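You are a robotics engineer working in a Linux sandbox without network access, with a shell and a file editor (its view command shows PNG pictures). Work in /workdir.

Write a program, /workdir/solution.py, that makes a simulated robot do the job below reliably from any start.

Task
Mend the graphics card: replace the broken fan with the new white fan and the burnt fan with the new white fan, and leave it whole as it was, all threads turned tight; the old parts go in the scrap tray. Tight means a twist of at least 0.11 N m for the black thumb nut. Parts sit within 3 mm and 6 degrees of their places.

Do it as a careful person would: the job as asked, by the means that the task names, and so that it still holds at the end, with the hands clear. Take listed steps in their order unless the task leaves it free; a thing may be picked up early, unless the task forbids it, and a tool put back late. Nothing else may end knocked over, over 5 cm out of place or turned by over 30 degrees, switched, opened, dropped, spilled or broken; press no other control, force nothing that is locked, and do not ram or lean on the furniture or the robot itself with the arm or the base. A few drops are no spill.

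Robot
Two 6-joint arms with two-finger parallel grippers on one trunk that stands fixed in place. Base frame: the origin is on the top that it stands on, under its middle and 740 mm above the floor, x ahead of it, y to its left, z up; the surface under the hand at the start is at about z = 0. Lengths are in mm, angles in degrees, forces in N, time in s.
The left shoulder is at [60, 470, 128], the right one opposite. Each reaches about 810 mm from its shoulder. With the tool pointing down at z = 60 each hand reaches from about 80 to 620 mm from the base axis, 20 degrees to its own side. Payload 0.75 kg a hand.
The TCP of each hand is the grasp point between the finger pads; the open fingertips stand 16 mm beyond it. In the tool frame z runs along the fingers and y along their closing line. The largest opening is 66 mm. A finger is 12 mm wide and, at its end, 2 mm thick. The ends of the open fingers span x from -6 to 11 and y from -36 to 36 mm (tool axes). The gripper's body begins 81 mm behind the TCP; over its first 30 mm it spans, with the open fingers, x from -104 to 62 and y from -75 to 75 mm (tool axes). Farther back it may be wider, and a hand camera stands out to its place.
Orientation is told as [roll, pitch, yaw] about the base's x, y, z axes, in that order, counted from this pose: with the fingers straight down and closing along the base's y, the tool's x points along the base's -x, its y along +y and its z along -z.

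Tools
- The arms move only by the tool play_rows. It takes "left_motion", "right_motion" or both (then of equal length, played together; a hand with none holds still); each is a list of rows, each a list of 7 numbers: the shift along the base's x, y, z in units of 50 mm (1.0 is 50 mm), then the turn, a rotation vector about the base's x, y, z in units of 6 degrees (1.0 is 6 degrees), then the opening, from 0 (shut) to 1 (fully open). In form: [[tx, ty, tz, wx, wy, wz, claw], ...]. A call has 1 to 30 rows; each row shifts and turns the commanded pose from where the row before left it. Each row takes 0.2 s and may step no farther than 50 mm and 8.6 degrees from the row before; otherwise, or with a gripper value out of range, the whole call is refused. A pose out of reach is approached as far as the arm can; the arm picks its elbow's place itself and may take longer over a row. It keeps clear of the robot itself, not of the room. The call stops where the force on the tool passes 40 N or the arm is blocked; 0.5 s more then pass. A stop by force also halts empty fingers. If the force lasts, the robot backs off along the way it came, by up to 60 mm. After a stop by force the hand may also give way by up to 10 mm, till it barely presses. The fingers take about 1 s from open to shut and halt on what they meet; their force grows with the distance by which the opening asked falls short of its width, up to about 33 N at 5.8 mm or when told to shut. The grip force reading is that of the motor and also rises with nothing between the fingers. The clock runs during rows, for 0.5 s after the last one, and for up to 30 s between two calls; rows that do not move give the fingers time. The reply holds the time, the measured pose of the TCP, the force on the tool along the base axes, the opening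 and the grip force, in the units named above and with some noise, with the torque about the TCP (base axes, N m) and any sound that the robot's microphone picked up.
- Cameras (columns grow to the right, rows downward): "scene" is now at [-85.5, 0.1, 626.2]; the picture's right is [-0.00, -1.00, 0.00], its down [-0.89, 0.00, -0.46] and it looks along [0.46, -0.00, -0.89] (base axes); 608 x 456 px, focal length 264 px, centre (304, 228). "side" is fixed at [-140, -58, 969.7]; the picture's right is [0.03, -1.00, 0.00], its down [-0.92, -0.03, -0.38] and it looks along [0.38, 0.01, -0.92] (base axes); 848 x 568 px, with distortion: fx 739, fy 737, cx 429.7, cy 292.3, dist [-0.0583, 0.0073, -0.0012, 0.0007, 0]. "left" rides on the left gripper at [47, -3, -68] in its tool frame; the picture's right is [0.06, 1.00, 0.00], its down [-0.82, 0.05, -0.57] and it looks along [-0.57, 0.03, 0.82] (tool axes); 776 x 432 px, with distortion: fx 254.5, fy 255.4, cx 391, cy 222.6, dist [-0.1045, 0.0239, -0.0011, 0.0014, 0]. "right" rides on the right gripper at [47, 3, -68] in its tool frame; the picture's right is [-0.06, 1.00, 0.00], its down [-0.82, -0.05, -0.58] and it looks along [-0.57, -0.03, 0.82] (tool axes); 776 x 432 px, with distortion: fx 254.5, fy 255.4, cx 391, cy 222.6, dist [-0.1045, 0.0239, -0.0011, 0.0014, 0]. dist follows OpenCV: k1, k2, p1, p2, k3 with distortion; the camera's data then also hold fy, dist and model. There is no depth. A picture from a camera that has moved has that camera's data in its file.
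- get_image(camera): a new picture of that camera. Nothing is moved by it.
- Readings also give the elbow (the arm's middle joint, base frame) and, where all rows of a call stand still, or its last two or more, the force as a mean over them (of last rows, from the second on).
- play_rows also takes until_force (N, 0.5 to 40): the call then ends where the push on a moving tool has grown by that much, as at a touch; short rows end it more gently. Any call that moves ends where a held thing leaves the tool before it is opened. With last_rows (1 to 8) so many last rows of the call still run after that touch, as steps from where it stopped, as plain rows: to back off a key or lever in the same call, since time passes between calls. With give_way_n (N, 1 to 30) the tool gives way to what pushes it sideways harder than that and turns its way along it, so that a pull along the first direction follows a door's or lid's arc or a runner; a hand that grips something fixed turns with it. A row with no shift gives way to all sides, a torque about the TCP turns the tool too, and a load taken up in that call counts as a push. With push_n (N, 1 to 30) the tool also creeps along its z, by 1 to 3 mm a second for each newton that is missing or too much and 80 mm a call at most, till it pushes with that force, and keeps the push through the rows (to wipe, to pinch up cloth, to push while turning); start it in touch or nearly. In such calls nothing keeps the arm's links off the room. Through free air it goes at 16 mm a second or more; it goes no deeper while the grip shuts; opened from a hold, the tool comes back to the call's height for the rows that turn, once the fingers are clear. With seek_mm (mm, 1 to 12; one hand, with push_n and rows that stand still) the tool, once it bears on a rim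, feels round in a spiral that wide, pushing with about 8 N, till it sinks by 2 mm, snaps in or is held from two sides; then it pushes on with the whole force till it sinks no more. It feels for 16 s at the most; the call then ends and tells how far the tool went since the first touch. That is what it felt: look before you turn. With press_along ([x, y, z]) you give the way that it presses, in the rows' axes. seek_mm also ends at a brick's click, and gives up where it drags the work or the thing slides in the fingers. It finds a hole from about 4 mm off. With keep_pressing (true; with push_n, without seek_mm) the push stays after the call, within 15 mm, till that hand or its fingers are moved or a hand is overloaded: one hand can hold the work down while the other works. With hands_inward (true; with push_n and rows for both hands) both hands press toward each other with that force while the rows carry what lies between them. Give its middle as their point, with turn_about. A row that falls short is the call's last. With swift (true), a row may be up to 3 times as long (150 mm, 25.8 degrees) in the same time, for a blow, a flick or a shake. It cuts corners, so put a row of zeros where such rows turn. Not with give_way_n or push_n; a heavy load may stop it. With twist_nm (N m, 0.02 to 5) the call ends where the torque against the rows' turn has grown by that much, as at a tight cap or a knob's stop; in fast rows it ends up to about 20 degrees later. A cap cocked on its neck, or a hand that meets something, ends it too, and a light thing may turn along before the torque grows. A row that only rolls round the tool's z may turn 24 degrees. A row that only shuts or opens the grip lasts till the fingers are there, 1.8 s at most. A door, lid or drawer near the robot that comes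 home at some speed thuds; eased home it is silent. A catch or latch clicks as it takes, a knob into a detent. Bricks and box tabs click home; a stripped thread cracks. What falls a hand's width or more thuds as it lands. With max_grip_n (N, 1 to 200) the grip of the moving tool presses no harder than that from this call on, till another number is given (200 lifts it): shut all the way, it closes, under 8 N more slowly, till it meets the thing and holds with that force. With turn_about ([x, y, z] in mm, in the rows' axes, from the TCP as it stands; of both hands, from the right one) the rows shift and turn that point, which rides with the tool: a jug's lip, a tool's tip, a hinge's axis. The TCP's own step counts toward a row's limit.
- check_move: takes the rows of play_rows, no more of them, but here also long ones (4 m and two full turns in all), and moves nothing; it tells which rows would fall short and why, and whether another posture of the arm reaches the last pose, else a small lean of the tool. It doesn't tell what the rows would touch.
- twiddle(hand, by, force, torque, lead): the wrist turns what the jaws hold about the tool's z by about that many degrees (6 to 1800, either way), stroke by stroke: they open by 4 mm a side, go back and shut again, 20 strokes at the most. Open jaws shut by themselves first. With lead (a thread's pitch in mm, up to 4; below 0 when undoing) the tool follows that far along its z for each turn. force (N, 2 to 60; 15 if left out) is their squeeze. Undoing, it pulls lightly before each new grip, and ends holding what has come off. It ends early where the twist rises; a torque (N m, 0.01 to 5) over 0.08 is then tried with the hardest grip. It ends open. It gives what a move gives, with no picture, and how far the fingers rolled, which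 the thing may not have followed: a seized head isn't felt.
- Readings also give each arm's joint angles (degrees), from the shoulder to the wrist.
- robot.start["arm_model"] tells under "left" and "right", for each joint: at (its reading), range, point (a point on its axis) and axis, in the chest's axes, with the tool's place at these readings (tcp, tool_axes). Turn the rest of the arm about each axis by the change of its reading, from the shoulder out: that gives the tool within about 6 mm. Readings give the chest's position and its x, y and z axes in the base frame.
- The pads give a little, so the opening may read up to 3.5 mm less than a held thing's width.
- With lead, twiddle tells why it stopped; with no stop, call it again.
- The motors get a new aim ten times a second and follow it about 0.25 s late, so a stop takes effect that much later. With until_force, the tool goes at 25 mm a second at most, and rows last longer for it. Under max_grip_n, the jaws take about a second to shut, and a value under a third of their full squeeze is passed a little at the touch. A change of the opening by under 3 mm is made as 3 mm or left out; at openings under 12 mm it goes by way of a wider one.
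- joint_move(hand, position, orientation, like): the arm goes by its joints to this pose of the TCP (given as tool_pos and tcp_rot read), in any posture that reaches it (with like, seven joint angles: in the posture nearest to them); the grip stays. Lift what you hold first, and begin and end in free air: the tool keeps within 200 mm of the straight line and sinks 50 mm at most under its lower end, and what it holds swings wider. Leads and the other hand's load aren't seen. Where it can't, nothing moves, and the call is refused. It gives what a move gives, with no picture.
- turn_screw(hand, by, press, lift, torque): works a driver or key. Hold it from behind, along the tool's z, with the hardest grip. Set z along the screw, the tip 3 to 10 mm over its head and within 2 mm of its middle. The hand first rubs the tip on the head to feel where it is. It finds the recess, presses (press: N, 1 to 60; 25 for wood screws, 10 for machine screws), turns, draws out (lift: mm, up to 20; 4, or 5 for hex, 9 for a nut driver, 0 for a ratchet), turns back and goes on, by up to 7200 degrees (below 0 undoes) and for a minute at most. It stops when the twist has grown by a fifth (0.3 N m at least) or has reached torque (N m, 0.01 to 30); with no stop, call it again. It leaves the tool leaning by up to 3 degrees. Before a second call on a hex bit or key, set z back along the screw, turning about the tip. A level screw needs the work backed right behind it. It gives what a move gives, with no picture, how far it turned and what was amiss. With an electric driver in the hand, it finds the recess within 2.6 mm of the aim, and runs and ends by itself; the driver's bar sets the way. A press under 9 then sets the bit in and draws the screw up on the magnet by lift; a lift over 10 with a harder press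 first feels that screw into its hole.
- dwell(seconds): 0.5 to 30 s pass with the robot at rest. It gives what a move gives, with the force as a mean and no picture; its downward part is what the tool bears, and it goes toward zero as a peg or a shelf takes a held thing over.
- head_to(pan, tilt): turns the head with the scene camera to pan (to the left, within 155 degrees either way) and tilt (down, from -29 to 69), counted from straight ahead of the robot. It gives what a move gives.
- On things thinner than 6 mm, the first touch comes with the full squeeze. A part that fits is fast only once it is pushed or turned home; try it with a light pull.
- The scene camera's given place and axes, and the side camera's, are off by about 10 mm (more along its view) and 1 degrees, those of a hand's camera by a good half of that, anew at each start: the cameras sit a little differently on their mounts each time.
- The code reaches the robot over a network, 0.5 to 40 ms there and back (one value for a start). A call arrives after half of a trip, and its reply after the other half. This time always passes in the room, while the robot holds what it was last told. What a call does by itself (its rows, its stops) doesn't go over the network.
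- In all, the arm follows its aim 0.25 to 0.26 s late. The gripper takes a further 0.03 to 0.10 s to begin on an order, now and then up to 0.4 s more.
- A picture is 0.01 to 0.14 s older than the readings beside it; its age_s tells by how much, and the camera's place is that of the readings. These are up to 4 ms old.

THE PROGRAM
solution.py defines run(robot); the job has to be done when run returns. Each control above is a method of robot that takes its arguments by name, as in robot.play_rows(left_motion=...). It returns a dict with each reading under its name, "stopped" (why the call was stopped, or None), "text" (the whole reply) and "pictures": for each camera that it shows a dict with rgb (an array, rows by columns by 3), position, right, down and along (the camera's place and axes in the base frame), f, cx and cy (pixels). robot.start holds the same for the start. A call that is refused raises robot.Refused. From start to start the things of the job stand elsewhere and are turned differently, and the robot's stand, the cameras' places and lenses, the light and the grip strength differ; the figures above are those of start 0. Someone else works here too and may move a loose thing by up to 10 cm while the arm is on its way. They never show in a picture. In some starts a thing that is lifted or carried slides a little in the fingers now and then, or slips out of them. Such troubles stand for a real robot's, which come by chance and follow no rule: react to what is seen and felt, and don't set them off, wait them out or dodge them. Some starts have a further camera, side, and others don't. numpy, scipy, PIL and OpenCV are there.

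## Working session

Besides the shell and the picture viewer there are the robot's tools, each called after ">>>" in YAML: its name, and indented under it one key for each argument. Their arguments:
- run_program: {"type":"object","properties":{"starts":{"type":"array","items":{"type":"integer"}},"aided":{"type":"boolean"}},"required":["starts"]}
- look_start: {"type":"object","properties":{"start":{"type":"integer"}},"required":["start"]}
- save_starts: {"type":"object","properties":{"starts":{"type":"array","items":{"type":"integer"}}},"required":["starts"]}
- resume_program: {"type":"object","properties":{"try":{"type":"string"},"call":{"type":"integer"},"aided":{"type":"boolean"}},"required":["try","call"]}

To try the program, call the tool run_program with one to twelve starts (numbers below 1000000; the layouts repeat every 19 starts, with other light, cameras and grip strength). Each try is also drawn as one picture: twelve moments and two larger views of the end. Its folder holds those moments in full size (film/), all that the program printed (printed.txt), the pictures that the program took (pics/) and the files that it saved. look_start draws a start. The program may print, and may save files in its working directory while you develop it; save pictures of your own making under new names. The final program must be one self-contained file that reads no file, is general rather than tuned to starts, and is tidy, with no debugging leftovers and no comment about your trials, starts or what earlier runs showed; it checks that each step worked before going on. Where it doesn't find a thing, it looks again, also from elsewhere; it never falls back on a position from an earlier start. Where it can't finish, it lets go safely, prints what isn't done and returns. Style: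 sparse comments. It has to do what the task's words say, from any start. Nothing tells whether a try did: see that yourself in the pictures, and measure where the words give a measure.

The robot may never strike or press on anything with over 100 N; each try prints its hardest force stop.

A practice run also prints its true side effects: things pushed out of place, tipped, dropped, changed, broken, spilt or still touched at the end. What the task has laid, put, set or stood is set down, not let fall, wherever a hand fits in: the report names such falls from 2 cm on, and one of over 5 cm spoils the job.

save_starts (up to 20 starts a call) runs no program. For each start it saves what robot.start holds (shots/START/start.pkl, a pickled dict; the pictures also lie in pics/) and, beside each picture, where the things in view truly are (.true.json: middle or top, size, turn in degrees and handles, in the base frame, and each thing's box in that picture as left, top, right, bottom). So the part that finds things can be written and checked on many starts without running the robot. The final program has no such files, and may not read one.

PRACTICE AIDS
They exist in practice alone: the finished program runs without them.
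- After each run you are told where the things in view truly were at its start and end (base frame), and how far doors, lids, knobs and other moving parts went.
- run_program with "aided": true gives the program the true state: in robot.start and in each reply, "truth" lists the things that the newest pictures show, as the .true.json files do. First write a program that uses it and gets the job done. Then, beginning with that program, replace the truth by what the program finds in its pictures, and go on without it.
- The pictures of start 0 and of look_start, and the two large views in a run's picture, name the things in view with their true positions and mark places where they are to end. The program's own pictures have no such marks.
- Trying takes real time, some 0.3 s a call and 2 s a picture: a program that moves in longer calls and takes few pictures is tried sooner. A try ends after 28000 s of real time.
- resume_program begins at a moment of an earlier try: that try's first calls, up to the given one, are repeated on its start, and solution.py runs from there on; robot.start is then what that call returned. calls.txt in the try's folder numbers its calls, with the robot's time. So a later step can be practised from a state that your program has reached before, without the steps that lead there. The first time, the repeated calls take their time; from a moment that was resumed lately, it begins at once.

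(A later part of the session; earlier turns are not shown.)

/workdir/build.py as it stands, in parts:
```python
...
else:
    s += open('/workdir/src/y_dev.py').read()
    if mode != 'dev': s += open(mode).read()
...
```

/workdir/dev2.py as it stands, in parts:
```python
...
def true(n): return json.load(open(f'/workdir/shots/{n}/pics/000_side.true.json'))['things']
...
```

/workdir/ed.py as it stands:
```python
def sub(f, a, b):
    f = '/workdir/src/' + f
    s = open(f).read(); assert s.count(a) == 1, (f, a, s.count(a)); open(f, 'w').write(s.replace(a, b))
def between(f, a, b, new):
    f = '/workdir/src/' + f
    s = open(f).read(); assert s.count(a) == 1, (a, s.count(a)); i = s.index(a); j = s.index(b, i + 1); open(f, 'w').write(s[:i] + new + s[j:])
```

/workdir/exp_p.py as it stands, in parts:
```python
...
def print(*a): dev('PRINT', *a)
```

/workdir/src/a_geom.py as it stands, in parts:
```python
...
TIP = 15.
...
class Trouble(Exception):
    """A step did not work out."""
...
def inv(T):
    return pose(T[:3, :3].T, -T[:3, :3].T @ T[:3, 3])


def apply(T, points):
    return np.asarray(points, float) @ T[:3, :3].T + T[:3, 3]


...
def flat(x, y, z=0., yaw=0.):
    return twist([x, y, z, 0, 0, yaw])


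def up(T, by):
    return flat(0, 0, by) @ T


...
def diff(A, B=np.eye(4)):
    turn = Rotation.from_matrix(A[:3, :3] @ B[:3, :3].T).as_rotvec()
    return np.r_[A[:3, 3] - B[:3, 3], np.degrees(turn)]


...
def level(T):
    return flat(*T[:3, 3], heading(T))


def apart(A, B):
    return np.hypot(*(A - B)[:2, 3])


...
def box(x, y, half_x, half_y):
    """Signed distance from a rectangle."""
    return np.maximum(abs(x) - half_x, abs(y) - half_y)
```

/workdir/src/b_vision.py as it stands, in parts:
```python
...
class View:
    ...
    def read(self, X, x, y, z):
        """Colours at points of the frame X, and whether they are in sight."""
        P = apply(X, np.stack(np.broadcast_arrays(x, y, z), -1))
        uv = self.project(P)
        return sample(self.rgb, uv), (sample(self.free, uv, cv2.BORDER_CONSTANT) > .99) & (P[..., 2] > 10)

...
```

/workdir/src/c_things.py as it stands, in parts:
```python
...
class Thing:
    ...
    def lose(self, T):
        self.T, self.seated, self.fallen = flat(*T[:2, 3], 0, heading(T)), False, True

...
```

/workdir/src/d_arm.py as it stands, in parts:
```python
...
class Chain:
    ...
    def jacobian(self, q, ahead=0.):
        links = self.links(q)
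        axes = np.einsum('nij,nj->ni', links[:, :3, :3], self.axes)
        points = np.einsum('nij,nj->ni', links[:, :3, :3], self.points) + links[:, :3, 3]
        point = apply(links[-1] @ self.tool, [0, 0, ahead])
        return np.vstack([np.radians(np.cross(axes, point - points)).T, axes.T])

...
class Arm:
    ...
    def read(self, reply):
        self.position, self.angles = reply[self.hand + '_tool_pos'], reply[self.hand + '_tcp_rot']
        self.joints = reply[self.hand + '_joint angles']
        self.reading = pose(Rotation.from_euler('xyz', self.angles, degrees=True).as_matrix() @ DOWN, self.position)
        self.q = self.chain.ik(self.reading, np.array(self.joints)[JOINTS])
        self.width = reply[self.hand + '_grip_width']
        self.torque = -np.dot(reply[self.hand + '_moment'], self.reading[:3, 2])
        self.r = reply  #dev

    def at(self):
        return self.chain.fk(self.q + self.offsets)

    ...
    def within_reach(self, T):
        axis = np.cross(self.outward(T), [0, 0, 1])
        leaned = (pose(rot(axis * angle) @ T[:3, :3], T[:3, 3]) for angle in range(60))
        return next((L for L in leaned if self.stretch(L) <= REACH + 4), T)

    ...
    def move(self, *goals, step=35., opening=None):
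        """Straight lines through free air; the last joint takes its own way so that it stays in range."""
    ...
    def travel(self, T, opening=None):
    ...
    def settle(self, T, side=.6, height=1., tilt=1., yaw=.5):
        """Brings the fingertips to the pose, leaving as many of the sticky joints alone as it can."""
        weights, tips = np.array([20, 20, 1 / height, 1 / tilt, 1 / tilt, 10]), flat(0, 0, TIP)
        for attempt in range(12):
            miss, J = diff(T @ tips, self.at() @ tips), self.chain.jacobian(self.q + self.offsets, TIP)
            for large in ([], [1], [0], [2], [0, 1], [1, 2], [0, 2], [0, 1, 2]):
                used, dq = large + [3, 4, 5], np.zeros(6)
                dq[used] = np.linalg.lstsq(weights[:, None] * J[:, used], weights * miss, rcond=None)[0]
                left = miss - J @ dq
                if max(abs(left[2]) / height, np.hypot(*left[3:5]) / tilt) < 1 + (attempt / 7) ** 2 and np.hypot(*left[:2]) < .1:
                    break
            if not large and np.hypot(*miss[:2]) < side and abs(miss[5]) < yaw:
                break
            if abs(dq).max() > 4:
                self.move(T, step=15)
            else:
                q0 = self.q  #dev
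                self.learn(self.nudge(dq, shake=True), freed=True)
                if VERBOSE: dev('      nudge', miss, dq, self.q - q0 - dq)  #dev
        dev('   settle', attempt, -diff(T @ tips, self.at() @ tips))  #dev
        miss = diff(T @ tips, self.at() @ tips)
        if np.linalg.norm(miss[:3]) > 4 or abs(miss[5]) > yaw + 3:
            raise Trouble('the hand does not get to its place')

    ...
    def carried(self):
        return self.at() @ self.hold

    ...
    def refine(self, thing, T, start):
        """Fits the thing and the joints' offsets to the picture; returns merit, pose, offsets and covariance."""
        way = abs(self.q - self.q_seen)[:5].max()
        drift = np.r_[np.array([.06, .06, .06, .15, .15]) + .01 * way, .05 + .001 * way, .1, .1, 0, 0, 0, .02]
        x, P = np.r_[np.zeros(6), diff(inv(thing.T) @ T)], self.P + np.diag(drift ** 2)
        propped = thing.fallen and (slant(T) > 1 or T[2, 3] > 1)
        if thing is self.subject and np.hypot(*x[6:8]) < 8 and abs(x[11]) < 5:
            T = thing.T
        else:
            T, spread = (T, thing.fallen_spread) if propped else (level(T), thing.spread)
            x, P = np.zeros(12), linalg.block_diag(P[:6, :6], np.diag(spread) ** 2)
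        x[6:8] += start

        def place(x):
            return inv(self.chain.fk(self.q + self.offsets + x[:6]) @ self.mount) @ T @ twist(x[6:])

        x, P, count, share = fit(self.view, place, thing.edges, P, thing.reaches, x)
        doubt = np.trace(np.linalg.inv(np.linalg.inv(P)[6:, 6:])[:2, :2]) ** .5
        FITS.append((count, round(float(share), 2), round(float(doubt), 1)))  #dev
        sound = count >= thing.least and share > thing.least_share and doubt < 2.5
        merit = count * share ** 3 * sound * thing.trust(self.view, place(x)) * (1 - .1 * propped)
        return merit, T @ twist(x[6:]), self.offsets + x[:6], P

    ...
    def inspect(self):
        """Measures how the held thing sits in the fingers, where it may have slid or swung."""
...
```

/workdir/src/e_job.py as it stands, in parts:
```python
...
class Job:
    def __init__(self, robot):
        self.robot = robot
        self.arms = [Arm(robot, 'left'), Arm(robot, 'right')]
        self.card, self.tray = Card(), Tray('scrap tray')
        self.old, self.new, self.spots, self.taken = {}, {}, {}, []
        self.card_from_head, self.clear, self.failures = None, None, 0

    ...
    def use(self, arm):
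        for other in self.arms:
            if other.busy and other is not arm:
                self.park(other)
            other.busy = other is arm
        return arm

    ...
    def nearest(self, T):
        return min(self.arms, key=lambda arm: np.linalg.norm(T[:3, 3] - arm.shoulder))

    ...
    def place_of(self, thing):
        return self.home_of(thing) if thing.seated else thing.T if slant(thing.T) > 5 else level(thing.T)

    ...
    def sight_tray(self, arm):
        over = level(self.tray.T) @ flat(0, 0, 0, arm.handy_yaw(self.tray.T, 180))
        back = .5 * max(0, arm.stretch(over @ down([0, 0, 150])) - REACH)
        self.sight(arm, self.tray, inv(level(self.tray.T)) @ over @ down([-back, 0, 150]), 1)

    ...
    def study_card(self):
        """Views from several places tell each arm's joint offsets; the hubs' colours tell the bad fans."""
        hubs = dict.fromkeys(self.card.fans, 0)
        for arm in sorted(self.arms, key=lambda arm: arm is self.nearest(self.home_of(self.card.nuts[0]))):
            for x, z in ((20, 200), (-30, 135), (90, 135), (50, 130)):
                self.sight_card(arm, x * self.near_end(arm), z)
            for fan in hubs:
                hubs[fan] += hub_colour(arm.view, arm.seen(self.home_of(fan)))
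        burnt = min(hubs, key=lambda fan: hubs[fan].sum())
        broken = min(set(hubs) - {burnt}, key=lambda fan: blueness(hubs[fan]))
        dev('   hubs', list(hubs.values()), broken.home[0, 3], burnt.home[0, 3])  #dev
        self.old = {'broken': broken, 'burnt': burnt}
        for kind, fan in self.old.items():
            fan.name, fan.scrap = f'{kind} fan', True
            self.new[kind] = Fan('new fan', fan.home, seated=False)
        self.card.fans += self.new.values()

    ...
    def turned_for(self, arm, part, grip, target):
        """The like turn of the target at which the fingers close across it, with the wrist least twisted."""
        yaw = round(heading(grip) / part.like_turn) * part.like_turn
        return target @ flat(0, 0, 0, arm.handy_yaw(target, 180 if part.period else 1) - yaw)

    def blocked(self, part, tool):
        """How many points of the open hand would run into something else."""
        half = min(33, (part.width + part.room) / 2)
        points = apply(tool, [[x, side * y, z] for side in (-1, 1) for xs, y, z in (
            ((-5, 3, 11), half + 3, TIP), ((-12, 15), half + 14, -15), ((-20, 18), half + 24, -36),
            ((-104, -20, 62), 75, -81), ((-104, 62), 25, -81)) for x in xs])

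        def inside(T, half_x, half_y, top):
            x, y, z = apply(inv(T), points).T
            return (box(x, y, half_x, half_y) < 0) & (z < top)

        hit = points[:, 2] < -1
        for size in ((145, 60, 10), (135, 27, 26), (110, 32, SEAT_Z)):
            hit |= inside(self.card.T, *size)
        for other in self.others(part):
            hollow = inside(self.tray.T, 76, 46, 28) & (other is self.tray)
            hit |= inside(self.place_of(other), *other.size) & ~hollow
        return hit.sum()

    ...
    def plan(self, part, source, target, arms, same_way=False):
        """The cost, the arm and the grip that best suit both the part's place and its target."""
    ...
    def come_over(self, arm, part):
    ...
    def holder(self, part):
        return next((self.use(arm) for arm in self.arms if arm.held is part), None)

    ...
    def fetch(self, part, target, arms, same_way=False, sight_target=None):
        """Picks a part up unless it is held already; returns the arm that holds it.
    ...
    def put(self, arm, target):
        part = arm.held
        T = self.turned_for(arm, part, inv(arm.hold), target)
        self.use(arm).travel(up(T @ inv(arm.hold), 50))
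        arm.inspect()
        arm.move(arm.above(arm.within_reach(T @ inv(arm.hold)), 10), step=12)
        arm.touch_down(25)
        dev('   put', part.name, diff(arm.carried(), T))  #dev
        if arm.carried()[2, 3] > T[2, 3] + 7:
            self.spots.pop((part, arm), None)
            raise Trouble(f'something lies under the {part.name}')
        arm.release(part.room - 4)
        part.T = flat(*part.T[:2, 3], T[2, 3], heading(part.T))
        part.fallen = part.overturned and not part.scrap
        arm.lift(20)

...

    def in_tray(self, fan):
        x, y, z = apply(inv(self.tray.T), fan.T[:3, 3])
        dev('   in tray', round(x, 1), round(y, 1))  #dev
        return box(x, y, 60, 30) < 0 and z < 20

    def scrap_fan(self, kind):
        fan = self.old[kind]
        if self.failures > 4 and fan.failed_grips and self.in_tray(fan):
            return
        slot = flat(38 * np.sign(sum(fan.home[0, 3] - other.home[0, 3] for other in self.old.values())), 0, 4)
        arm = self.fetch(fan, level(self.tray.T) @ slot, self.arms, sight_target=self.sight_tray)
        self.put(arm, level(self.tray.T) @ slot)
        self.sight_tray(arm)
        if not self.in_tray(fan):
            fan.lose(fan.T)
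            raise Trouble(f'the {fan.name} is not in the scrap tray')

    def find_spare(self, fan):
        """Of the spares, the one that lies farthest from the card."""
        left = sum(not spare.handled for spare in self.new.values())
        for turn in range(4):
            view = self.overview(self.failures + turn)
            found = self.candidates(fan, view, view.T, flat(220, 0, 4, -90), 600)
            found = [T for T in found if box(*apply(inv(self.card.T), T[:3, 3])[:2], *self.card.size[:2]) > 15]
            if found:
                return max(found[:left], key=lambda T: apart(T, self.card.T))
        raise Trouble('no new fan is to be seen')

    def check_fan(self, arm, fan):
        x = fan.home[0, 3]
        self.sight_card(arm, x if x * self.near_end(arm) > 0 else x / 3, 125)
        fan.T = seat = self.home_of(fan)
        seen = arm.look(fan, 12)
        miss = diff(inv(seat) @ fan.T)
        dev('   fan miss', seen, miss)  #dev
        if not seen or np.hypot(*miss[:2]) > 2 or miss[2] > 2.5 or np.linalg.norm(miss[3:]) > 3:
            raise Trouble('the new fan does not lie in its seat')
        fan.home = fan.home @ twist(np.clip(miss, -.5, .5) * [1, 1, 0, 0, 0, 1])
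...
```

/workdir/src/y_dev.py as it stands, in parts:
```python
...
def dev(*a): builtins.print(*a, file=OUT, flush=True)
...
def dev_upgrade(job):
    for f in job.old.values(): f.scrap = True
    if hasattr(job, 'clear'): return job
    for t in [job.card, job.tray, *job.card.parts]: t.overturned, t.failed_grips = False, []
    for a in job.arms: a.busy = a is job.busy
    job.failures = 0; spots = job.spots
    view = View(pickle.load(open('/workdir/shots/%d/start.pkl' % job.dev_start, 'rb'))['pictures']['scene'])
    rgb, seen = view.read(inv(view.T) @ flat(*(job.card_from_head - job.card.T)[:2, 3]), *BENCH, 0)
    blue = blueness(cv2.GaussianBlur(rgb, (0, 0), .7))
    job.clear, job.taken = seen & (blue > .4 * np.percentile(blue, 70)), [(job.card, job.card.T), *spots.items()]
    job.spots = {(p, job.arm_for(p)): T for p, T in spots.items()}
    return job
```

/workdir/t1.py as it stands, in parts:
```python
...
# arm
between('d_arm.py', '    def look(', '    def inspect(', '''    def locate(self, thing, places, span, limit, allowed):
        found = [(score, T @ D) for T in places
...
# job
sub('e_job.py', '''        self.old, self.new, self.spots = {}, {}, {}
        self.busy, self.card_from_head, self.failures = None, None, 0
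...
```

View /workdir/v/a.png

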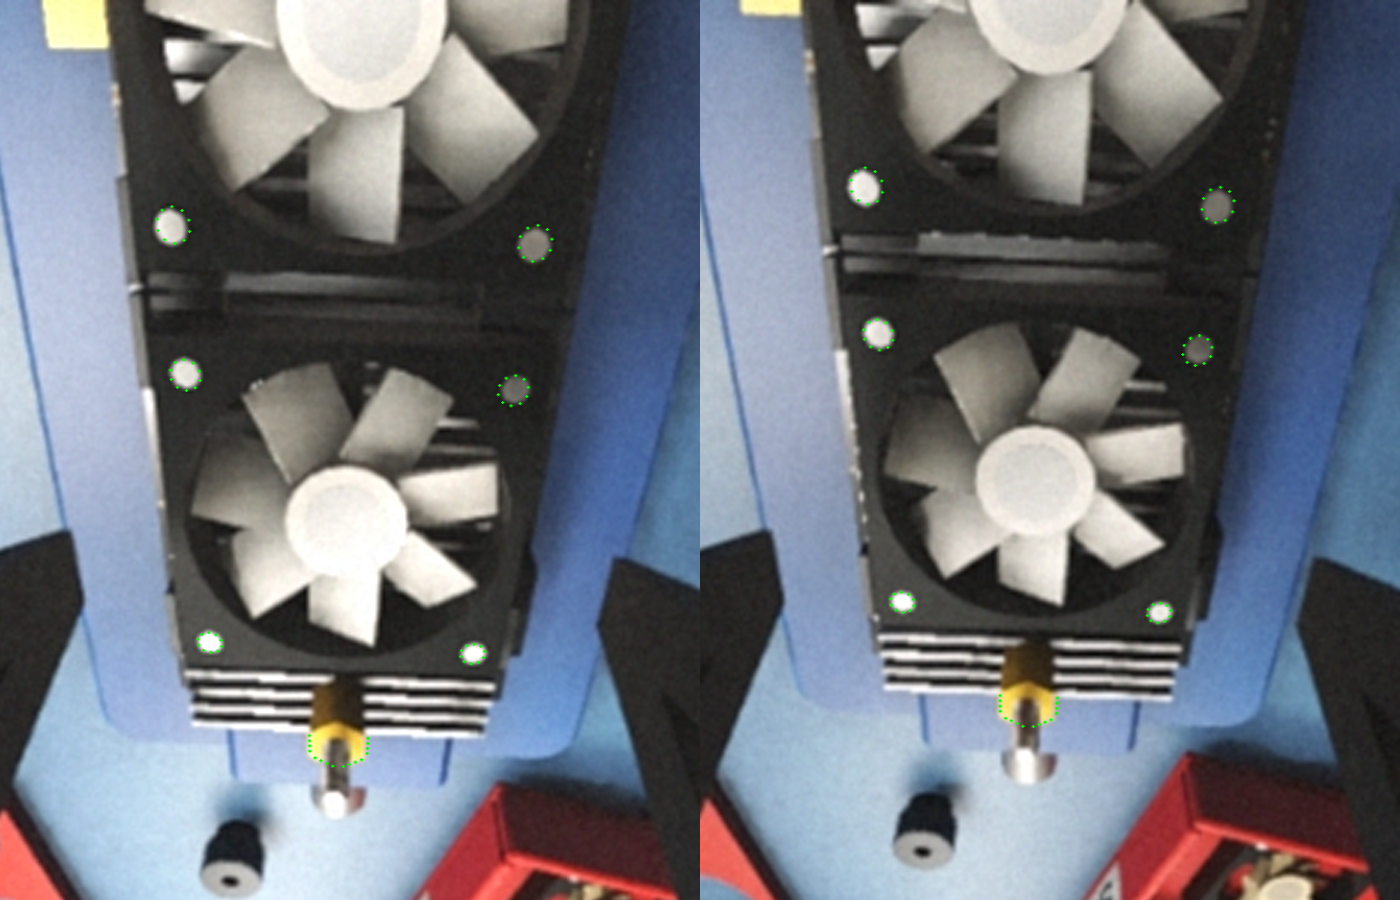

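```bash
cd /workdir; for d in runs/03[5-7]* runs/05[0-4]*; do [ -f $d/dev.txt ] && grep -A1 -h "STEP scrap_fan" $d/dev.txt >/dev/null && echo $d $(grep -A2 -h "STEP scrap_fan" $d/dev.txt | grep plan | awk '{print $2,$3,$7}' | tr '\n' ';'); done; python3 - <<'E'
exec(open('/workdir/dev2.py').read())
for n in range(19):
    t={x['name']:x for x in true(n)}
    c=[v for k,v in t.items() if 'shroud' in k][0]; tr=[v for k,v in t.items() if 'scrap' in k][0]
    g=lambda v:np.round(v.get('centre',v.get('top'))[:2]).tolist()
    print(n,g(c),g(tr),[ (k,g(v)) for k,v in t.items() if not any(s in k for s in('shroud','scrap','fan','nut','card','stud'))][:6])
E
```

```text
runs/036_start10 [(19, 'left', 'right',;[(0, 'right', 'right',;
runs/036_start12 [(2, 'right', 'right',;[(1, 'right', 'right',;
runs/036_start2 [(7, 'right', 'right',;[(0, 'right', 'right',;
runs/037_start11 [(10, 'right', 'right',;[(1, 'right', 'right',;
runs/037_start13 [(4, 'right', 'right',;[(3, 'right', 'right',;
runs/037_start14 [(2, 'right', 'right',;[(3, 'right', 'right',;
runs/037_start15 [(6, 'right', 'right',;[(4, 'right', 'right',;[(0, 'right', 'right',;
runs/037_start17 [(14, 'right', 'right',;[(3, 'right', 'right',;[(1, 'right', 'right',;
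runs/037_start9 [(2, 'right', 'right',;[(3, 'right', 'right',;
runs/050_start4 1 right 0;352 right 39;3 right 0;1 right 0;3 right 0;
runs/051_start5 1 right 0;1 right 0;334 right 21;
runs/052_start3 6 right 6;4 right 0;0 right 0;5 right 0;16 right 0;19 right 0;20 right 0;
runs/053_start4 1 right 0;349 right 21;1 right 0;3 right 0;134 right 18;170 right 39;190 right 39;
runs/054_start5 1 right 0;1 right 0;340 right 27;
0 [241.0, -37.0] [248.0, -337.0] [('spares tray', [223.0, 268.0])]
1 [255.0, 57.0] [244.0, -255.0] [('spares tray', [209.0, 365.0])]
2 [220.0, 34.0] [249.0, -243.0] [('spares tray', [229.0, 365.0]), ('yellow cloth', [293.0, -587.0])]
3 [221.0, 21.0] [251.0, -284.0] [('spares tray', [218.0, 285.0])]
4 [138.0, -31.0] [207.0, -299.0] [('yellow cloth', [293.0, -637.0]), ('spares tray', [209.0, 319.0])]
5 [158.0, -24.0] [192.0, -297.0] [('orange staff t-shirt', [327.0, 647.0]), ('wash basket', [350.0, 655.0]), ('yellow cloth', [293.0, -637.0]), ('spares tray', [190.0, 269.0])]
6 [222.0, -61.0] [238.0, -354.0] [('orange staff t-shirt', [327.0, 597.0]), ('wash basket', [350.0, 605.0]), ('spares tray', [203.0, 221.0])]
7 [180.0, 147.0] [182.0, -180.0] [('yellow cloth', [293.0, -487.0]), ('spares tray', [240.0, 424.0])]
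8 [223.0, 162.0] [249.0, -144.0] [('yellow cloth', [293.0, -487.0]), ('spares tray', [226.0, 446.0])]
9 [215.0, -56.0] [250.0, -376.0] [('spares tray', [183.0, 252.0]), ('yellow cloth', [293.0, -687.0])]
10 [170.0, 123.0] [234.0, -152.0] [('yellow cloth', [293.0, -487.0]), ('spares tray', [222.0, 401.0]), ('orange staff t-shirt', [327.0, 797.0])]
11 [248.0, 30.0] [214.0, -249.0] [('spares tray', [233.0, 347.0])]
12 [158.0, 28.0] [216.0, -259.0] [('spares tray', [186.0, 301.0])]
13 [191.0, 23.0] [207.0, -289.0] [('spares tray', [202.0, 328.0])]
14 [170.0, -12.0] [220.0, -303.0] [('spares tray', [239.0, 259.0])]
15 [224.0, 25.0] [196.0, -262.0] [('spares tray', [188.0, 295.0]), ('yellow cloth', [293.0, -587.0])]
16 [241.0, -88.0] [223.0, -379.0] [('orange staff t-shirt', [327.0, 597.0]), ('wash basket', [350.0, 605.0]), ('spares tray', [239.0, 199.0]), ('yellow cloth', [293.0, -687.0])]
17 [217.0, 50.0] [203.0, -251.0] [('spares tray', [203.0, 327.0])]
18 [269.0, -95.0] [235.0, -373.0] [('orange staff t-shirt', [327.0, 597.0]), ('wash basket', [350.0, 605.0]), ('spares tray', [186.0, 237.0]), ('yellow cloth', [293.0, -687.0])]
```

```bash
cd /workdir; cp -r src src_054; cat > e1.py <<'E'
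exec(open('/workdir/ed.py').read())
sub('d_arm.py', """        if thing is self.subject and np.hypot(*x[6:8]) < 8 and abs(x[11]) < 5:
            T = thing.T""", """        tracked = thing is self.subject and np.hypot(*x[6:8]) < 8 and abs(x[11]) < 5
        if tracked:
            T = thing.T""")
sub('d_arm.py', "share > thing.least_share and", "share > thing.least_share - .15 * tracked and")
sub('d_arm.py', """        self.r = reply  #dev""", """        self.borne = reply[self.hand + '_ft_force'][2]
        self.r = reply  #dev""")
sub('d_arm.py', """        weights, tips = np.array([20, 20, 1 / height, 1 / tilt, 1 / tilt, 10]), flat(0, 0, TIP)
        for attempt in range(12):
            miss, J = diff(T @ tips, self.at() @ tips), self.chain.jacobian(self.q + self.offsets, TIP)
""", """        weights, tips, drag = np.array([20, 20, 1 / height, 1 / tilt, 1 / tilt, 10]), flat(0, 0, TIP), self.drag.copy()
        for attempt in range(12):
            miss, J = diff(T @ tips, self.at() @ tips), self.chain.jacobian(self.q + self.offsets, TIP)
            if attempt and miss[2] < -1.5 and self.borne > 20:
                self.drag = drag
                raise Trouble('something is in the way of the hand')
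""")
sub('e_job.py', """            ((-5, 3, 11), half + 3, TIP), ((-12, 15)""", """            ((-5, 3, 11), half + 3, TIP), ((-5, 11), half - 4, TIP), ((-12, 15)""")
sub('e_job.py', "self.use(arm).travel(up(T @ inv(arm.hold), 50))", "self.use(arm).travel(up(T @ inv(arm.hold), 40))")
sub('e_job.py', "        if arm.carried()[2, 3] > T[2, 3] + 7:", "        if arm.carried()[2, 3] > T[2, 3] + 7 + 9 * part.scrap:")
between('e_job.py', "    def in_tray(self, fan):", "    def find_spare", '''    def in_tray(self, fan):
        x, y, z = apply(inv(self.tray.T), fan.T[:3, 3])
        dev('   in tray', round(x, 1), round(y, 1))  #dev
        return box(x, y, 60, 30) < 0 and z < 20

    def wedged(self, fan):
        """Whether a fallen fan lies in the tray with no room for the fingers."""
        arm = self.nearest(fan.T)
        self.come_over(arm, fan)
        hindered = self.plan(fan, self.place_of(fan), self.place_of(fan), [arm])[0] > 100
        return self.in_tray(fan) and (hindered or self.failures > 4)

    def bring_low(self, arm, target):
        """As soon as it is clear of the card, the held fan goes on just above the tray's rim."""
        goal = up(self.turned_for(arm, arm.held, inv(arm.hold), target), 40)
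        back, entry = (arm.carried() - goal)[:2, 3], goal
        for T in (flat(*s * back) @ goal for s in np.linspace(0, 1, 40)):
            if box(*apply(inv(self.card.T), T[:3, 3])[:2], 110, 32) < 55 or apart(T, goal) > 160:
                break
            entry = T
        arm.travel(entry @ inv(arm.hold))
        arm.inspect()
        arm.move(arm.within_reach(goal @ inv(arm.hold)))

    def scrap_fan(self, kind):
        fan, slot = self.old[kind], flat(38 * self.free_end, 0, 4)
        if self.holder(fan) or not fan.fallen or not self.wedged(fan):
            arm = self.fetch(fan, level(self.tray.T) @ slot, self.arms, sight_target=self.sight_tray)
            self.bring_low(arm, level(self.tray.T) @ slot)
            self.put(arm, level(self.tray.T) @ slot)
        self.sight_tray(next(arm for arm in self.arms if arm.busy))
        if not self.in_tray(fan):
            fan.lose(fan.T)
            raise Trouble(f'the {fan.name} is not in the scrap tray')
        self.free_end = -np.sign(apply(inv(self.tray.T), fan.T[:3, 3])[0])

''')
sub('e_job.py', """        self.old = {'broken': broken, 'burnt': burnt}
""", """        self.old, self.free_end = {'broken': broken, 'burnt': burnt}, np.sign((broken.home - burnt.home)[0, 3])
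""")
sub('e_job.py', "self.card_from_head, self.clear, self.failures = None, None, 0", "self.card_from_head, self.clear, self.free_end, self.failures = None, None, 1, 0")
sub('y_dev.py', "    for f in job.old.values(): f.scrap = True\n", "    for f in job.old.values(): f.scrap = True\n    if not hasattr(job, 'free_end'): job.free_end = np.sign((job.old['broken'].home - job.old['burnt'].home)[0, 3])\n")
E
python3 e1.py; python3 build.py
```

```text
(no output)
```

>>> run_program:
  starts: [26,27,29,31,35,36,37,38]
  aided: true

```text
start 26: the program ran to its end; ended at 818 s after 677 calls; force stops 0; side effects: none; picture: runs/055_start26/film.png
truly, at the start (base frame, mm): clamped graphics card middle [180.0, 147.0, 36.0], turned -113.0 degrees; white fan middle [239.0, 466.0, 10.0], turned -88.0 degrees; white fan middle [180.0, 147.0, 54.0], turned -113.0 degrees; white fan middle [242.0, 382.0, 10.0], turned -88.0 degrees; red shroud middle [180.0, 147.0, 59.0], turned -113.0 degrees; black thumb nut middle [219.0, 238.0, 72.0], turned -113.0 degrees; black thumb nut middle [142.0, 56.0, 72.0], turned -113.0 degrees; broken fan middle [203.0, 200.0, 54.0], turned -113.0 degrees; burnt fan middle [158.0, 93.0, 54.0], turned -113.0 degrees; vga scrap top [182.0, -180.0, 4.0], turned -83.0 degrees; yellow cloth middle [293.0, -487.0, 18.0], its own corners [[178.0, -502.0, 2.0], [280.0, -482.0, 1.0], [345.0, -409.0, 6.0], [255.0, -539.0, 2.0]], 22% lying open; spares tray middle [240.0, 424.0, 6.0], turned -88.0 degrees; graphics card leaflet middle [450.0, 253.0, 133.0], turned -78.0 degrees; scrap tray middle [182.0, -180.0, 14.0], turned -83.0 degrees
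truly, at the end (base frame, mm): clamped graphics card middle [178.0, 148.0, 36.0], turned -113.0 degrees; white fan middle [201.0, 202.0, 54.0], turned -113.0 degrees; white fan middle [178.0, 148.0, 54.0], turned -113.0 degrees; white fan middle [156.0, 95.0, 54.0], turned -113.0 degrees; red shroud middle [178.0, 148.0, 59.0], turned -113.0 degrees; black thumb nut middle [216.0, 240.0, 72.0], turned -101.0 degrees; black thumb nut middle [140.0, 57.0, 72.0], turned -62.0 degrees; broken fan middle [177.0, -150.0, 10.0], turned -84.0 degrees; burnt fan middle [189.0, -220.0, 10.0], turned -83.0 degrees; vga scrap top [182.0, -180.0, 4.0], turned -83.0 degrees; yellow cloth middle [293.0, -487.0, 18.0], its own corners [[178.0, -502.0, 2.0], [280.0, -482.0, 1.0], [345.0, -409.0, 6.0], [255.0, -539.0, 2.0]], 22% lying open; spares tray middle [240.0, 424.0, 6.0], turned -88.0 degrees; graphics card leaflet middle [450.0, 253.0, 133.0], turned -78.0 degrees; scrap tray middle [182.0, -180.0, 14.0], turned -83.0 degrees; orange staff t-shirt middle [327.0, 797.0, 48.0], its own corners (two of the hem, then the upper outer ends) [[336.0, 703.0, 8.0], [308.0, 807.0, 6.0], [457.0, 717.0, 16.0], [268.0, 728.0, 5.0]], the middle of its top edge [360.0, 908.0, 8.0], 12% lying open; wash basket middle [350.0, 805.0, 35.0], turned -90.0 degrees
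fit_fan: the new fan does not go into its place
The graphics card is mended.

start 27: the program ran to its end; ended at 233 s after 170 calls; force stops 23, the hardest at 65 N; side effects: vga shroud is still touched; vga nut0 is still touched; picture: runs/055_start27/film.png
truly, at the start (base frame, mm): clamped graphics card middle [223.0, 162.0, 36.0], turned -81.0 degrees; white fan middle [239.0, 488.0, 10.0], turned -27.0 degrees; white fan middle [223.0, 162.0, 54.0], turned -81.0 degrees; white fan middle [226.0, 404.0, 10.0], turned -90.0 degrees; red shroud middle [223.0, 162.0, 59.0], turned -81.0 degrees; black thumb nut middle [208.0, 260.0, 72.0], turned -81.0 degrees; black thumb nut middle [238.0, 64.0, 72.0], turned -81.0 degrees; broken fan middle [214.0, 219.0, 54.0], turned -81.0 degrees; burnt fan middle [232.0, 105.0, 54.0], turned -81.0 degrees; vga scrap top [249.0, -144.0, 4.0], turned -79.0 degrees; yellow cloth middle [293.0, -487.0, 18.0], its own corners [[178.0, -502.0, 2.0], [280.0, -482.0, 1.0], [345.0, -409.0, 6.0], [255.0, -539.0, 2.0]], 22% lying open; spares tray middle [226.0, 446.0, 6.0], turned -90.0 degrees; graphics card leaflet middle [488.0, 141.0, 133.0], turned -102.0 degrees; scrap tray middle [249.0, -144.0, 14.0], turned -79.0 degrees; orange staff t-shirt middle [327.0, 797.0, 48.0], its own corners (two of the hem, then the upper outer ends) [[336.0, 703.0, 8.0], [308.0, 807.0, 6.0], [457.0, 717.0, 16.0], [268.0, 728.0, 5.0]], the middle of its top edge [360.0, 908.0, 8.0], 12% lying open
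truly, at the end (base frame, mm): clamped graphics card middle [74.0, 181.0, 36.0], turned -29.0 degrees; white fan middle [239.0, 488.0, 10.0], turned -27.0 degrees; white fan middle [74.0, 181.0, 54.0], turned -29.0 degrees; white fan middle [226.0, 404.0, 10.0], turned -90.0 degrees; red shroud middle [74.0, 181.0, 59.0], turned -29.0 degrees; black thumb nut middle [-13.0, 229.0, 76.0], turned 98.0 degrees; black thumb nut middle [160.0, 133.0, 72.0], turned -29.0 degrees; broken fan middle [23.0, 209.0, 54.0], turned -29.0 degrees; burnt fan middle [125.0, 153.0, 54.0], turned -29.0 degrees; vga scrap top [249.0, -144.0, 4.0], turned -79.0 degrees; yellow cloth middle [293.0, -487.0, 18.0], its own corners [[178.0, -502.0, 2.0], [280.0, -482.0, 1.0], [345.0, -409.0, 6.0], [255.0, -539.0, 2.0]], 22% lying open; spares tray middle [226.0, 446.0, 6.0], turned -90.0 degrees; scrap tray middle [249.0, -144.0, 14.0], turned -79.0 degrees
 at 48 N (the readings are from after the stop); the commanded pose is now the measured one
take_off_nut: stopped in row 3 (left hand): the force on the tool passed its limit at 48 N (the readings are from after the stop); the commanded pose is now the measured one
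take_off_nut: stopped in row 2 (left hand): the force on the tool passed its limit at 61 N (the readings are from after the stop); the commanded pose is now the measured one
take_off_nut: the thumb nut slipped out of the fingers
take_off_nut: stopped in row 5 (left hand): the force on the tool passed its limit at 50 N (the readings are from after the stop); the commanded pose is now the measured one
take_off_nut: stopped in row 3 (left hand): the force on the tool passed its limit at 48 N (the readings are from after the stop); the commanded pose is now the measured one
leave: stopped in row 2 (left hand): the force on the tool passed its limit at 65 N (the readings are from after the stop); the commanded pose is now the measured one
leave: stopped in row 3 (left hand): the force on the tool passed its limit at 47 N (the readings are from after the stop); the commanded pose is now the measured one
leave: stopped in row 2 (left hand): the force on the tool passed its limit at 49 N (the readings are from after the stop); the commanded pose is now the measured one
leave: stopped in row 3 (left hand): the force on the tool passed its limit at 48 N (the readings are from after the stop); the commanded pose is now the measured one
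leave: stopped in row 2 (left hand): the force on the tool passed its limit at 64 N (the readings are from after the stop); the commanded pose is now the measured one
leave: stopped in row 3 (left hand): the force on the tool passed its limit at 42 N (the readings are from after the stop); the commanded pose is now the measured one
leave: stopped in row 2 (left hand): the force on the tool passed its limit at 49 N (the readings are from after the stop); the commanded pose is now the measured one
leave: stopped in row 5 (left hand): the force on the tool passed its limit at 48 N (the readings are from after the stop); the commanded pose is now the measured one
Not done: take off the first thumb nut; take off the second thumb nut; take off the shroud; put the broken fan in the scrap tray; fit a new fan for the broken one; put the burnt fan in the scrap tray; fit a new fan for the burnt one; put the shroud back; screw the first thumb nut tight; screw the second thumb nut tight

start 29: the program ran to its end; ended at 813 s after 648 calls; force stops 0; side effects: none; picture: runs/055_start29/film.png
truly, at the start (base frame, mm): clamped graphics card middle [170.0, 123.0, 36.0], turned -103.0 degrees; white fan middle [254.0, 428.0, 10.0], turned 154.0 degrees; white fan middle [170.0, 123.0, 54.0], turned -103.0 degrees; white fan middle [201.0, 365.0, 10.0], turned -120.0 degrees; red shroud middle [170.0, 123.0, 59.0], turned -103.0 degrees; black thumb nut middle [194.0, 219.0, 72.0], turned -103.0 degrees; black thumb nut middle [147.0, 27.0, 72.0], turned -103.0 degrees; broken fan middle [184.0, 179.0, 54.0], turned -103.0 degrees; burnt fan middle [157.0, 67.0, 54.0], turned -103.0 degrees; vga scrap top [234.0, -152.0, 4.0], turned -57.0 degrees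; scrap tray middle [234.0, -152.0, 14.0], turned -57.0 degrees; graphics card leaflet middle [465.0, 155.0, 133.0], turned -83.0 degrees; spares tray middle [222.0, 401.0, 6.0], turned -120.0 degrees; orange staff t-shirt middle [327.0, 797.0, 48.0], its own corners (two of the hem, then the upper outer ends) [[336.0, 703.0, 8.0], [308.0, 807.0, 6.0], [457.0, 717.0, 16.0], [268.0, 728.0, 5.0]], the middle of its top edge [360.0, 908.0, 8.0], 12% lying open
truly, at the end (base frame, mm): clamped graphics card middle [170.0, 123.0, 36.0], turned -103.0 degrees; white fan middle [183.0, 179.0, 54.0], turned 77.0 degrees; white fan middle [170.0, 123.0, 54.0], turned -103.0 degrees; white fan middle [157.0, 66.0, 54.0], turned 167.0 degrees; red shroud middle [170.0, 123.0, 59.0], turned -104.0 degrees; black thumb nut middle [193.0, 220.0, 72.0], turned -94.0 degrees; black thumb nut middle [147.0, 27.0, 72.0], turned -86.0 degrees; broken fan middle [217.0, -125.0, 10.0], turned -57.0 degrees; burnt fan middle [256.0, -180.0, 10.0], turned -57.0 degrees; vga scrap top [234.0, -151.0, 4.0], turned -57.0 degrees; yellow cloth middle [293.0, -487.0, 18.0], its own corners [[178.0, -502.0, 2.0], [280.0, -482.0, 1.0], [345.0, -409.0, 6.0], [255.0, -539.0, 2.0]], 22% lying open; spares tray middle [222.0, 401.0, 6.0], turned -120.0 degrees; graphics card leaflet middle [465.0, 155.0, 133.0], turned -83.0 degrees; scrap tray middle [234.0, -151.0, 14.0], turned -57.0 degrees; orange staff t-shirt middle [327.0, 797.0, 48.0], its own corners (two of the hem, then the upper outer ends) [[336.0, 703.0, 8.0], [308.0, 807.0, 6.0], [457.0, 717.0, 16.0], [268.0, 728.0, 5.0]], the middle of its top edge [360.0, 908.0, 8.0], 12% lying open; wash basket middle [350.0, 805.0, 35.0], turned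 -90.0 degrees
fit_fan: the hand does not get to its place
The graphics card is mended.

start 31: the program ran to its end; ended at 869 s after 692 calls; force stops 0; side effects: none; picture: runs/055_start31/film.png
truly, at the start (base frame, mm): clamped graphics card middle [158.0, 28.0, 36.0], turned -94.0 degrees; white fan middle [187.0, 343.0, 10.0], turned -91.0 degrees; white fan middle [158.0, 28.0, 54.0], turned -94.0 degrees; white fan middle [186.0, 259.0, 10.0], turned -91.0 degrees; red shroud middle [158.0, 28.0, 59.0], turned -94.0 degrees; black thumb nut middle [164.0, 127.0, 72.0], turned -94.0 degrees; black thumb nut middle [151.0, -71.0, 72.0], turned -94.0 degrees; broken fan middle [162.0, 86.0, 54.0], turned -94.0 degrees; burnt fan middle [154.0, -30.0, 54.0], turned -94.0 degrees; vga scrap top [216.0, -259.0, 4.0], turned -69.0 degrees; graphics card leaflet middle [427.0, 95.0, 133.0], turned -72.0 degrees; scrap tray middle [216.0, -259.0, 14.0], turned -69.0 degrees; spares tray middle [186.0, 301.0, 6.0], turned -91.0 degrees
truly, at the end (base frame, mm): clamped graphics card middle [157.0, 28.0, 36.0], turned -94.0 degrees; white fan middle [162.0, 86.0, 54.0], turned -94.0 degrees; white fan middle [157.0, 28.0, 54.0], turned -94.0 degrees; white fan middle [154.0, -30.0, 54.0], turned -94.0 degrees; red shroud middle [157.0, 27.0, 59.0], turned -94.0 degrees; black thumb nut middle [164.0, 127.0, 72.0], turned -49.0 degrees; black thumb nut middle [151.0, -71.0, 72.0], turned -4.0 degrees; broken fan middle [202.0, -225.0, 10.0], turned -69.0 degrees; burnt fan middle [226.0, -295.0, 10.0], turned -70.0 degrees; vga scrap top [216.0, -258.0, 4.0], turned -69.0 degrees; yellow cloth middle [293.0, -587.0, 18.0],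 its own corners [[178.0, -602.0, 2.0], [280.0, -582.0, 1.0], [345.0, -509.0, 6.0], [255.0, -639.0, 2.0]], 22% lying open; spares tray middle [185.0, 302.0, 6.0], turned -91.0 degrees; scrap tray middle [216.0, -258.0, 14.0], turned -69.0 degrees; orange staff t-shirt middle [327.0, 697.0, 48.0], its own corners (two of the hem, then the upper outer ends) [[336.0, 603.0, 8.0], [308.0, 707.0, 6.0], [457.0, 617.0, 16.0], [268.0, 628.0, 5.0]], the middle of its top edge [360.0, 808.0, 8.0], 12% lying open; wash basket middle [350.0, 705.0, 35.0], turned -90.0 degrees; graphics card leaflet middle [427.0, 95.0, 133.0], turned -72.0 degrees
fit_fan: the new fan is not to be seen
The graphics card is mended.

start 35: the program ran to its end; ended at 977 s after 772 calls; force stops 0; side effects: none; picture: runs/055_start35/film.png
truly, at the start (base frame, mm): clamped graphics card middle [241.0, -88.0, 36.0], turned -88.0 degrees; white fan middle [252.0, 239.0, 10.0], turned -107.0 degrees; white fan middle [241.0, -88.0, 54.0], turned -88.0 degrees; white fan middle [227.0, 159.0, 10.0], turned -107.0 degrees; red shroud middle [241.0, -88.0, 59.0], turned -88.0 degrees; black thumb nut middle [238.0, 11.0, 72.0], turned -88.0 degrees; black thumb nut middle [244.0, -187.0, 72.0], turned -88.0 degrees; broken fan middle [239.0, -30.0, 54.0], turned -88.0 degrees; burnt fan middle [243.0, -146.0, 54.0], turned -88.0 degrees; vga scrap top [223.0, -379.0, 4.0], turned -67.0 degrees; orange staff t-shirt middle [327.0, 597.0, 48.0], its own corners (two of the hem, then the upper outer ends) [[336.0, 503.0, 8.0], [308.0, 607.0, 6.0], [457.0, 517.0, 16.0], [268.0, 528.0, 5.0]], the middle of its top edge [360.0, 708.0, 8.0], 12% lying open; wash basket middle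 [350.0, 605.0, 35.0], turned -90.0 degrees; scrap tray middle [223.0, -379.0, 14.0], turned -67.0 degrees; spares tray middle [239.0, 199.0, 6.0], turned -107.0 degrees; graphics card leaflet middle [478.0, -69.0, 133.0], turned -89.0 degrees
truly, at the end (base frame, mm): clamped graphics card middle [241.0, -88.0, 36.0], turned -88.0 degrees; white fan middle [239.0, -31.0, 54.0], turned -88.0 degrees; white fan middle [241.0, -88.0, 54.0], turned -88.0 degrees; white fan middle [243.0, -147.0, 54.0], turned -88.0 degrees; red shroud middle [241.0, -88.0, 59.0], turned -88.0 degrees; black thumb nut middle [238.0, 11.0, 72.0], turned -62.0 degrees; black thumb nut middle [244.0, -187.0, 72.0], turned 19.0 degrees; broken fan middle [207.0, -342.0, 10.0], turned -67.0 degrees; burnt fan middle [239.0, -414.0, 10.0], turned 113.0 degrees; vga scrap top [223.0, -379.0, 4.0], turned -67.0 degrees; scrap tray middle [223.0, -379.0, 14.0], turned -67.0 degrees; orange staff t-shirt middle [327.0, 597.0, 48.0], its own corners (two of the hem, then the upper outer ends) [[336.0, 503.0, 8.0], [308.0, 607.0, 6.0], [457.0, 517.0, 16.0], [268.0, 528.0, 5.0]], the middle of its top edge [360.0, 708.0, 8.0], 12% lying open; wash basket middle [350.0, 605.0, 35.0], turned -90.0 degrees; yellow cloth middle [293.0, -687.0, 18.0], its own corners [[178.0, -702.0, 2.0], [280.0, -682.0, 1.0], [345.0, -609.0, 6.0], [255.0, -739.0, 2.0]], 22% lying open; spares tray middle [239.0, 199.0, 6.0], turned -107.0 degrees; graphics card leaflet middle [478.0, -69.0, 133.0], turned -89.0 degrees
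fit_fan: the graphics card is not to be seen
fit_fan: the graphics card is not to be seen
fit_fan: the graphics card is not to be seen
fit_fan: the graphics card is not to be seen
The graphics card is mended.

start 36: the program ran to its end; ended at 827 s after 663 calls; force stops 0; side effects: none; picture: runs/055_start36/film.png
truly, at the start (base frame, mm): clamped graphics card middle [217.0, 50.0, 36.0], turned -82.0 degrees; white fan middle [221.0, 365.0, 10.0], turned -115.0 degrees; white fan middle [217.0, 50.0, 54.0], turned -82.0 degrees; white fan middle [185.0, 289.0, 10.0], turned -115.0 degrees; red shroud middle [217.0, 50.0, 59.0], turned -82.0 degrees; black thumb nut middle [204.0, 148.0, 72.0], turned -82.0 degrees; black thumb nut middle [230.0, -48.0, 72.0], turned -82.0 degrees; broken fan middle [209.0, 107.0, 54.0], turned -82.0 degrees; burnt fan middle [225.0, -8.0, 54.0], turned -82.0 degrees; vga scrap top [203.0, -251.0, 4.0], turned -105.0 degrees; graphics card leaflet middle [430.0, 58.0, 133.0], turned -91.0 degrees; scrap tray middle [203.0, -251.0, 14.0], turned -105.0 degrees; spares tray middle [203.0, 327.0, 6.0], turned -115.0 degrees
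truly, at the end (base frame, mm): clamped graphics card middle [217.0, 50.0, 36.0], turned -82.0 degrees; white fan middle [209.0, 107.0, 54.0], turned -83.0 degrees; white fan middle [217.0, 50.0, 54.0], turned -82.0 degrees; white fan middle [224.0, -8.0, 54.0], turned -82.0 degrees; red shroud middle [217.0, 49.0, 59.0], turned -83.0 degrees; black thumb nut middle [203.0, 148.0, 72.0], turned -39.0 degrees; black thumb nut middle [230.0, -49.0, 72.0], turned 25.0 degrees; broken fan middle [215.0, -212.0, 10.0], turned -105.0 degrees; burnt fan middle [192.0, -290.0, 10.0], turned -105.0 degrees; vga scrap top [203.0, -251.0, 4.0], turned -105.0 degrees; yellow cloth middle [293.0, -587.0, 18.0], its own corners [[178.0, -602.0, 2.0], [280.0, -582.0, 1.0], [345.0, -509.0, 6.0], [255.0, -639.0, 2.0]], 22% lying open; spares tray middle [203.0, 327.0, 6.0], turned -115.0 degrees; scrap tray middle [203.0, -251.0, 14.0], turned -105.0 degrees; orange staff t-shirt middle [327.0, 697.0, 48.0], its own corners (two of the hem, then the upper outer ends) [[336.0, 603.0, 8.0], [308.0, 707.0, 6.0], [457.0, 617.0, 16.0], [268.0, 628.0, 5.0]], the middle of its top edge [360.0, 808.0, 8.0], 12% lying open; wash basket middle [350.0, 705.0, 35.0], turned -90.0 degrees; graphics card leaflet middle [430.0, 58.0, 133.0], turned -91.0 degrees
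The graphics card is mended.

start 37: the program ran to its end; ended at 810 s after 643 calls; force stops 0; side effects: none; picture: runs/055_start37/film.png
truly, at the start (base frame, mm): clamped graphics card middle [269.0, -95.0, 36.0], turned -92.0 degrees; white fan middle [187.0, 279.0, 10.0], turned -92.0 degrees; white fan middle [269.0, -95.0, 54.0], turned -92.0 degrees; white fan middle [184.0, 195.0, 10.0], turned -92.0 degrees; red shroud middle [269.0, -95.0, 59.0], turned -92.0 degrees; black thumb nut middle [273.0, 4.0, 72.0], turned -92.0 degrees; black thumb nut middle [265.0, -194.0, 72.0], turned -92.0 degrees; broken fan middle [272.0, -37.0, 54.0], turned -92.0 degrees; burnt fan middle [267.0, -153.0, 54.0], turned -92.0 degrees; vga scrap top [235.0, -373.0, 4.0], turned -66.0 degrees; orange staff t-shirt middle [327.0, 597.0, 48.0], its own corners (two of the hem, then the upper outer ends) [[336.0, 503.0, 8.0], [308.0, 607.0, 6.0], [457.0, 517.0, 16.0], [268.0, 528.0, 5.0]], the middle of its top edge [360.0, 708.0, 8.0], 12% lying open; scrap tray middle [235.0, -373.0, 14.0], turned -66.0 degrees; wash basket middle [350.0, 605.0, 35.0], turned -90.0 degrees; graphics card leaflet middle [488.0, -105.0, 133.0], turned -82.0 degrees; spares tray middle [186.0, 237.0, 6.0], turned -92.0 degrees; yellow cloth middle [293.0, -687.0, 18.0], its own corners [[178.0, -702.0, 2.0], [280.0, -682.0, 1.0], [345.0, -609.0, 6.0], [255.0, -739.0, 2.0]], 22% lying open
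truly, at the end (base frame, mm): clamped graphics card middle [269.0, -95.0, 36.0], turned -92.0 degrees; white fan middle [272.0, -37.0, 54.0], turned -92.0 degrees; white fan middle [269.0, -95.0, 54.0], turned -92.0 degrees; white fan middle [267.0, -153.0, 54.0], turned -92.0 degrees; red shroud middle [269.0, -94.0, 59.0], turned -92.0 degrees; black thumb nut middle [273.0, 4.0, 72.0], turned -70.0 degrees; black thumb nut middle [265.0, -194.0, 72.0], turned 13.0 degrees; broken fan middle [218.0, -336.0, 10.0], turned -66.0 degrees; burnt fan middle [249.0, -409.0, 10.0], turned 114.0 degrees; vga scrap top [235.0, -373.0, 4.0], turned -66.0 degrees; scrap tray middle [235.0, -373.0, 14.0], turned -66.0 degrees; orange staff t-shirt middle [327.0, 597.0, 48.0], its own corners (two of the hem, then the upper outer ends) [[336.0, 503.0, 8.0], [308.0, 607.0, 6.0], [457.0, 517.0, 16.0], [268.0, 528.0, 5.0]], the middle of its top edge [360.0, 708.0, 8.0], 12% lying open; wash basket middle [350.0, 605.0, 35.0], turned -90.0 degrees; yellow cloth middle [293.0, -687.0, 18.0], its own corners [[178.0, -702.0, 2.0], [280.0, -682.0, 1.0], [345.0, -609.0, 6.0], [255.0, -739.0, 2.0]], 22% lying open; spares tray middle [186.0, 236.0, 6.0], turned -92.0 degrees; graphics card leaflet middle [488.0, -105.0, 133.0], turned -82.0 degrees
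The graphics card is mended.

start 38: the program ran to its end; ended at 813 s after 636 calls; force stops 0; side effects: none; picture: runs/055_start38/film.png
truly, at the start (base frame, mm): clamped graphics card middle [241.0, -37.0, 36.0], turned -85.0 degrees; white fan middle [219.0, 310.0, 10.0], turned -85.0 degrees; white fan middle [241.0, -37.0, 54.0], turned -85.0 degrees; white fan middle [239.0, 243.0, 10.0], turned -173.0 degrees; red shroud middle [241.0, -37.0, 59.0], turned -85.0 degrees; black thumb nut middle [232.0, 62.0, 72.0], turned -85.0 degrees; black thumb nut middle [250.0, -135.0, 72.0], turned -85.0 degrees; broken fan middle [236.0, 21.0, 54.0], turned -85.0 degrees; burnt fan middle [246.0, -95.0, 54.0], turned -85.0 degrees; vga scrap top [248.0, -337.0, 4.0], turned -79.0 degrees; graphics card leaflet middle [475.0, -76.0, 133.0], turned -89.0 degrees; scrap tray middle [248.0, -337.0, 14.0], turned -79.0 degrees; spares tray middle [223.0, 268.0, 6.0], turned -85.0 degrees
truly, at the end (base frame, mm): clamped graphics card middle [241.0, -37.0, 36.0], turned -85.0 degrees; white fan middle [236.0, 21.0, 54.0], turned -84.0 degrees; white fan middle [241.0, -37.0, 54.0], turned -85.0 degrees; white fan middle [246.0, -95.0, 54.0], turned -84.0 degrees; red shroud middle [240.0, -36.0, 59.0], turned -84.0 degrees; black thumb nut middle [232.0, 62.0, 72.0], turned -32.0 degrees; black thumb nut middle [250.0, -135.0, 72.0], turned 20.0 degrees; broken fan middle [241.0, -299.0, 10.0], turned -79.0 degrees; burnt fan middle [253.0, -377.0, 10.0], turned -78.0 degrees; vga scrap top [249.0, -337.0, 4.0], turned -79.0 degrees; orange staff t-shirt middle [327.0, 597.0, 48.0], its own corners (two of the hem, then the upper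 outer ends) [[336.0, 503.0, 8.0], [308.0, 607.0, 6.0], [457.0, 517.0, 16.0], [268.0, 528.0, 5.0]], the middle of its top edge [360.0, 708.0, 8.0], 12% lying open; scrap tray middle [249.0, -337.0, 14.0], turned -79.0 degrees; wash basket middle [350.0, 605.0, 35.0], turned -90.0 degrees; spares tray middle [223.0, 268.0, 6.0], turned -85.0 degrees; yellow cloth middle [293.0, -687.0, 18.0], its own corners [[178.0, -702.0, 2.0], [280.0, -682.0, 1.0], [345.0, -609.0, 6.0], [255.0, -739.0, 2.0]], 22% lying open; graphics card leaflet middle [475.0, -76.0, 133.0], turned -89.0 degrees
The graphics card is mended.
```

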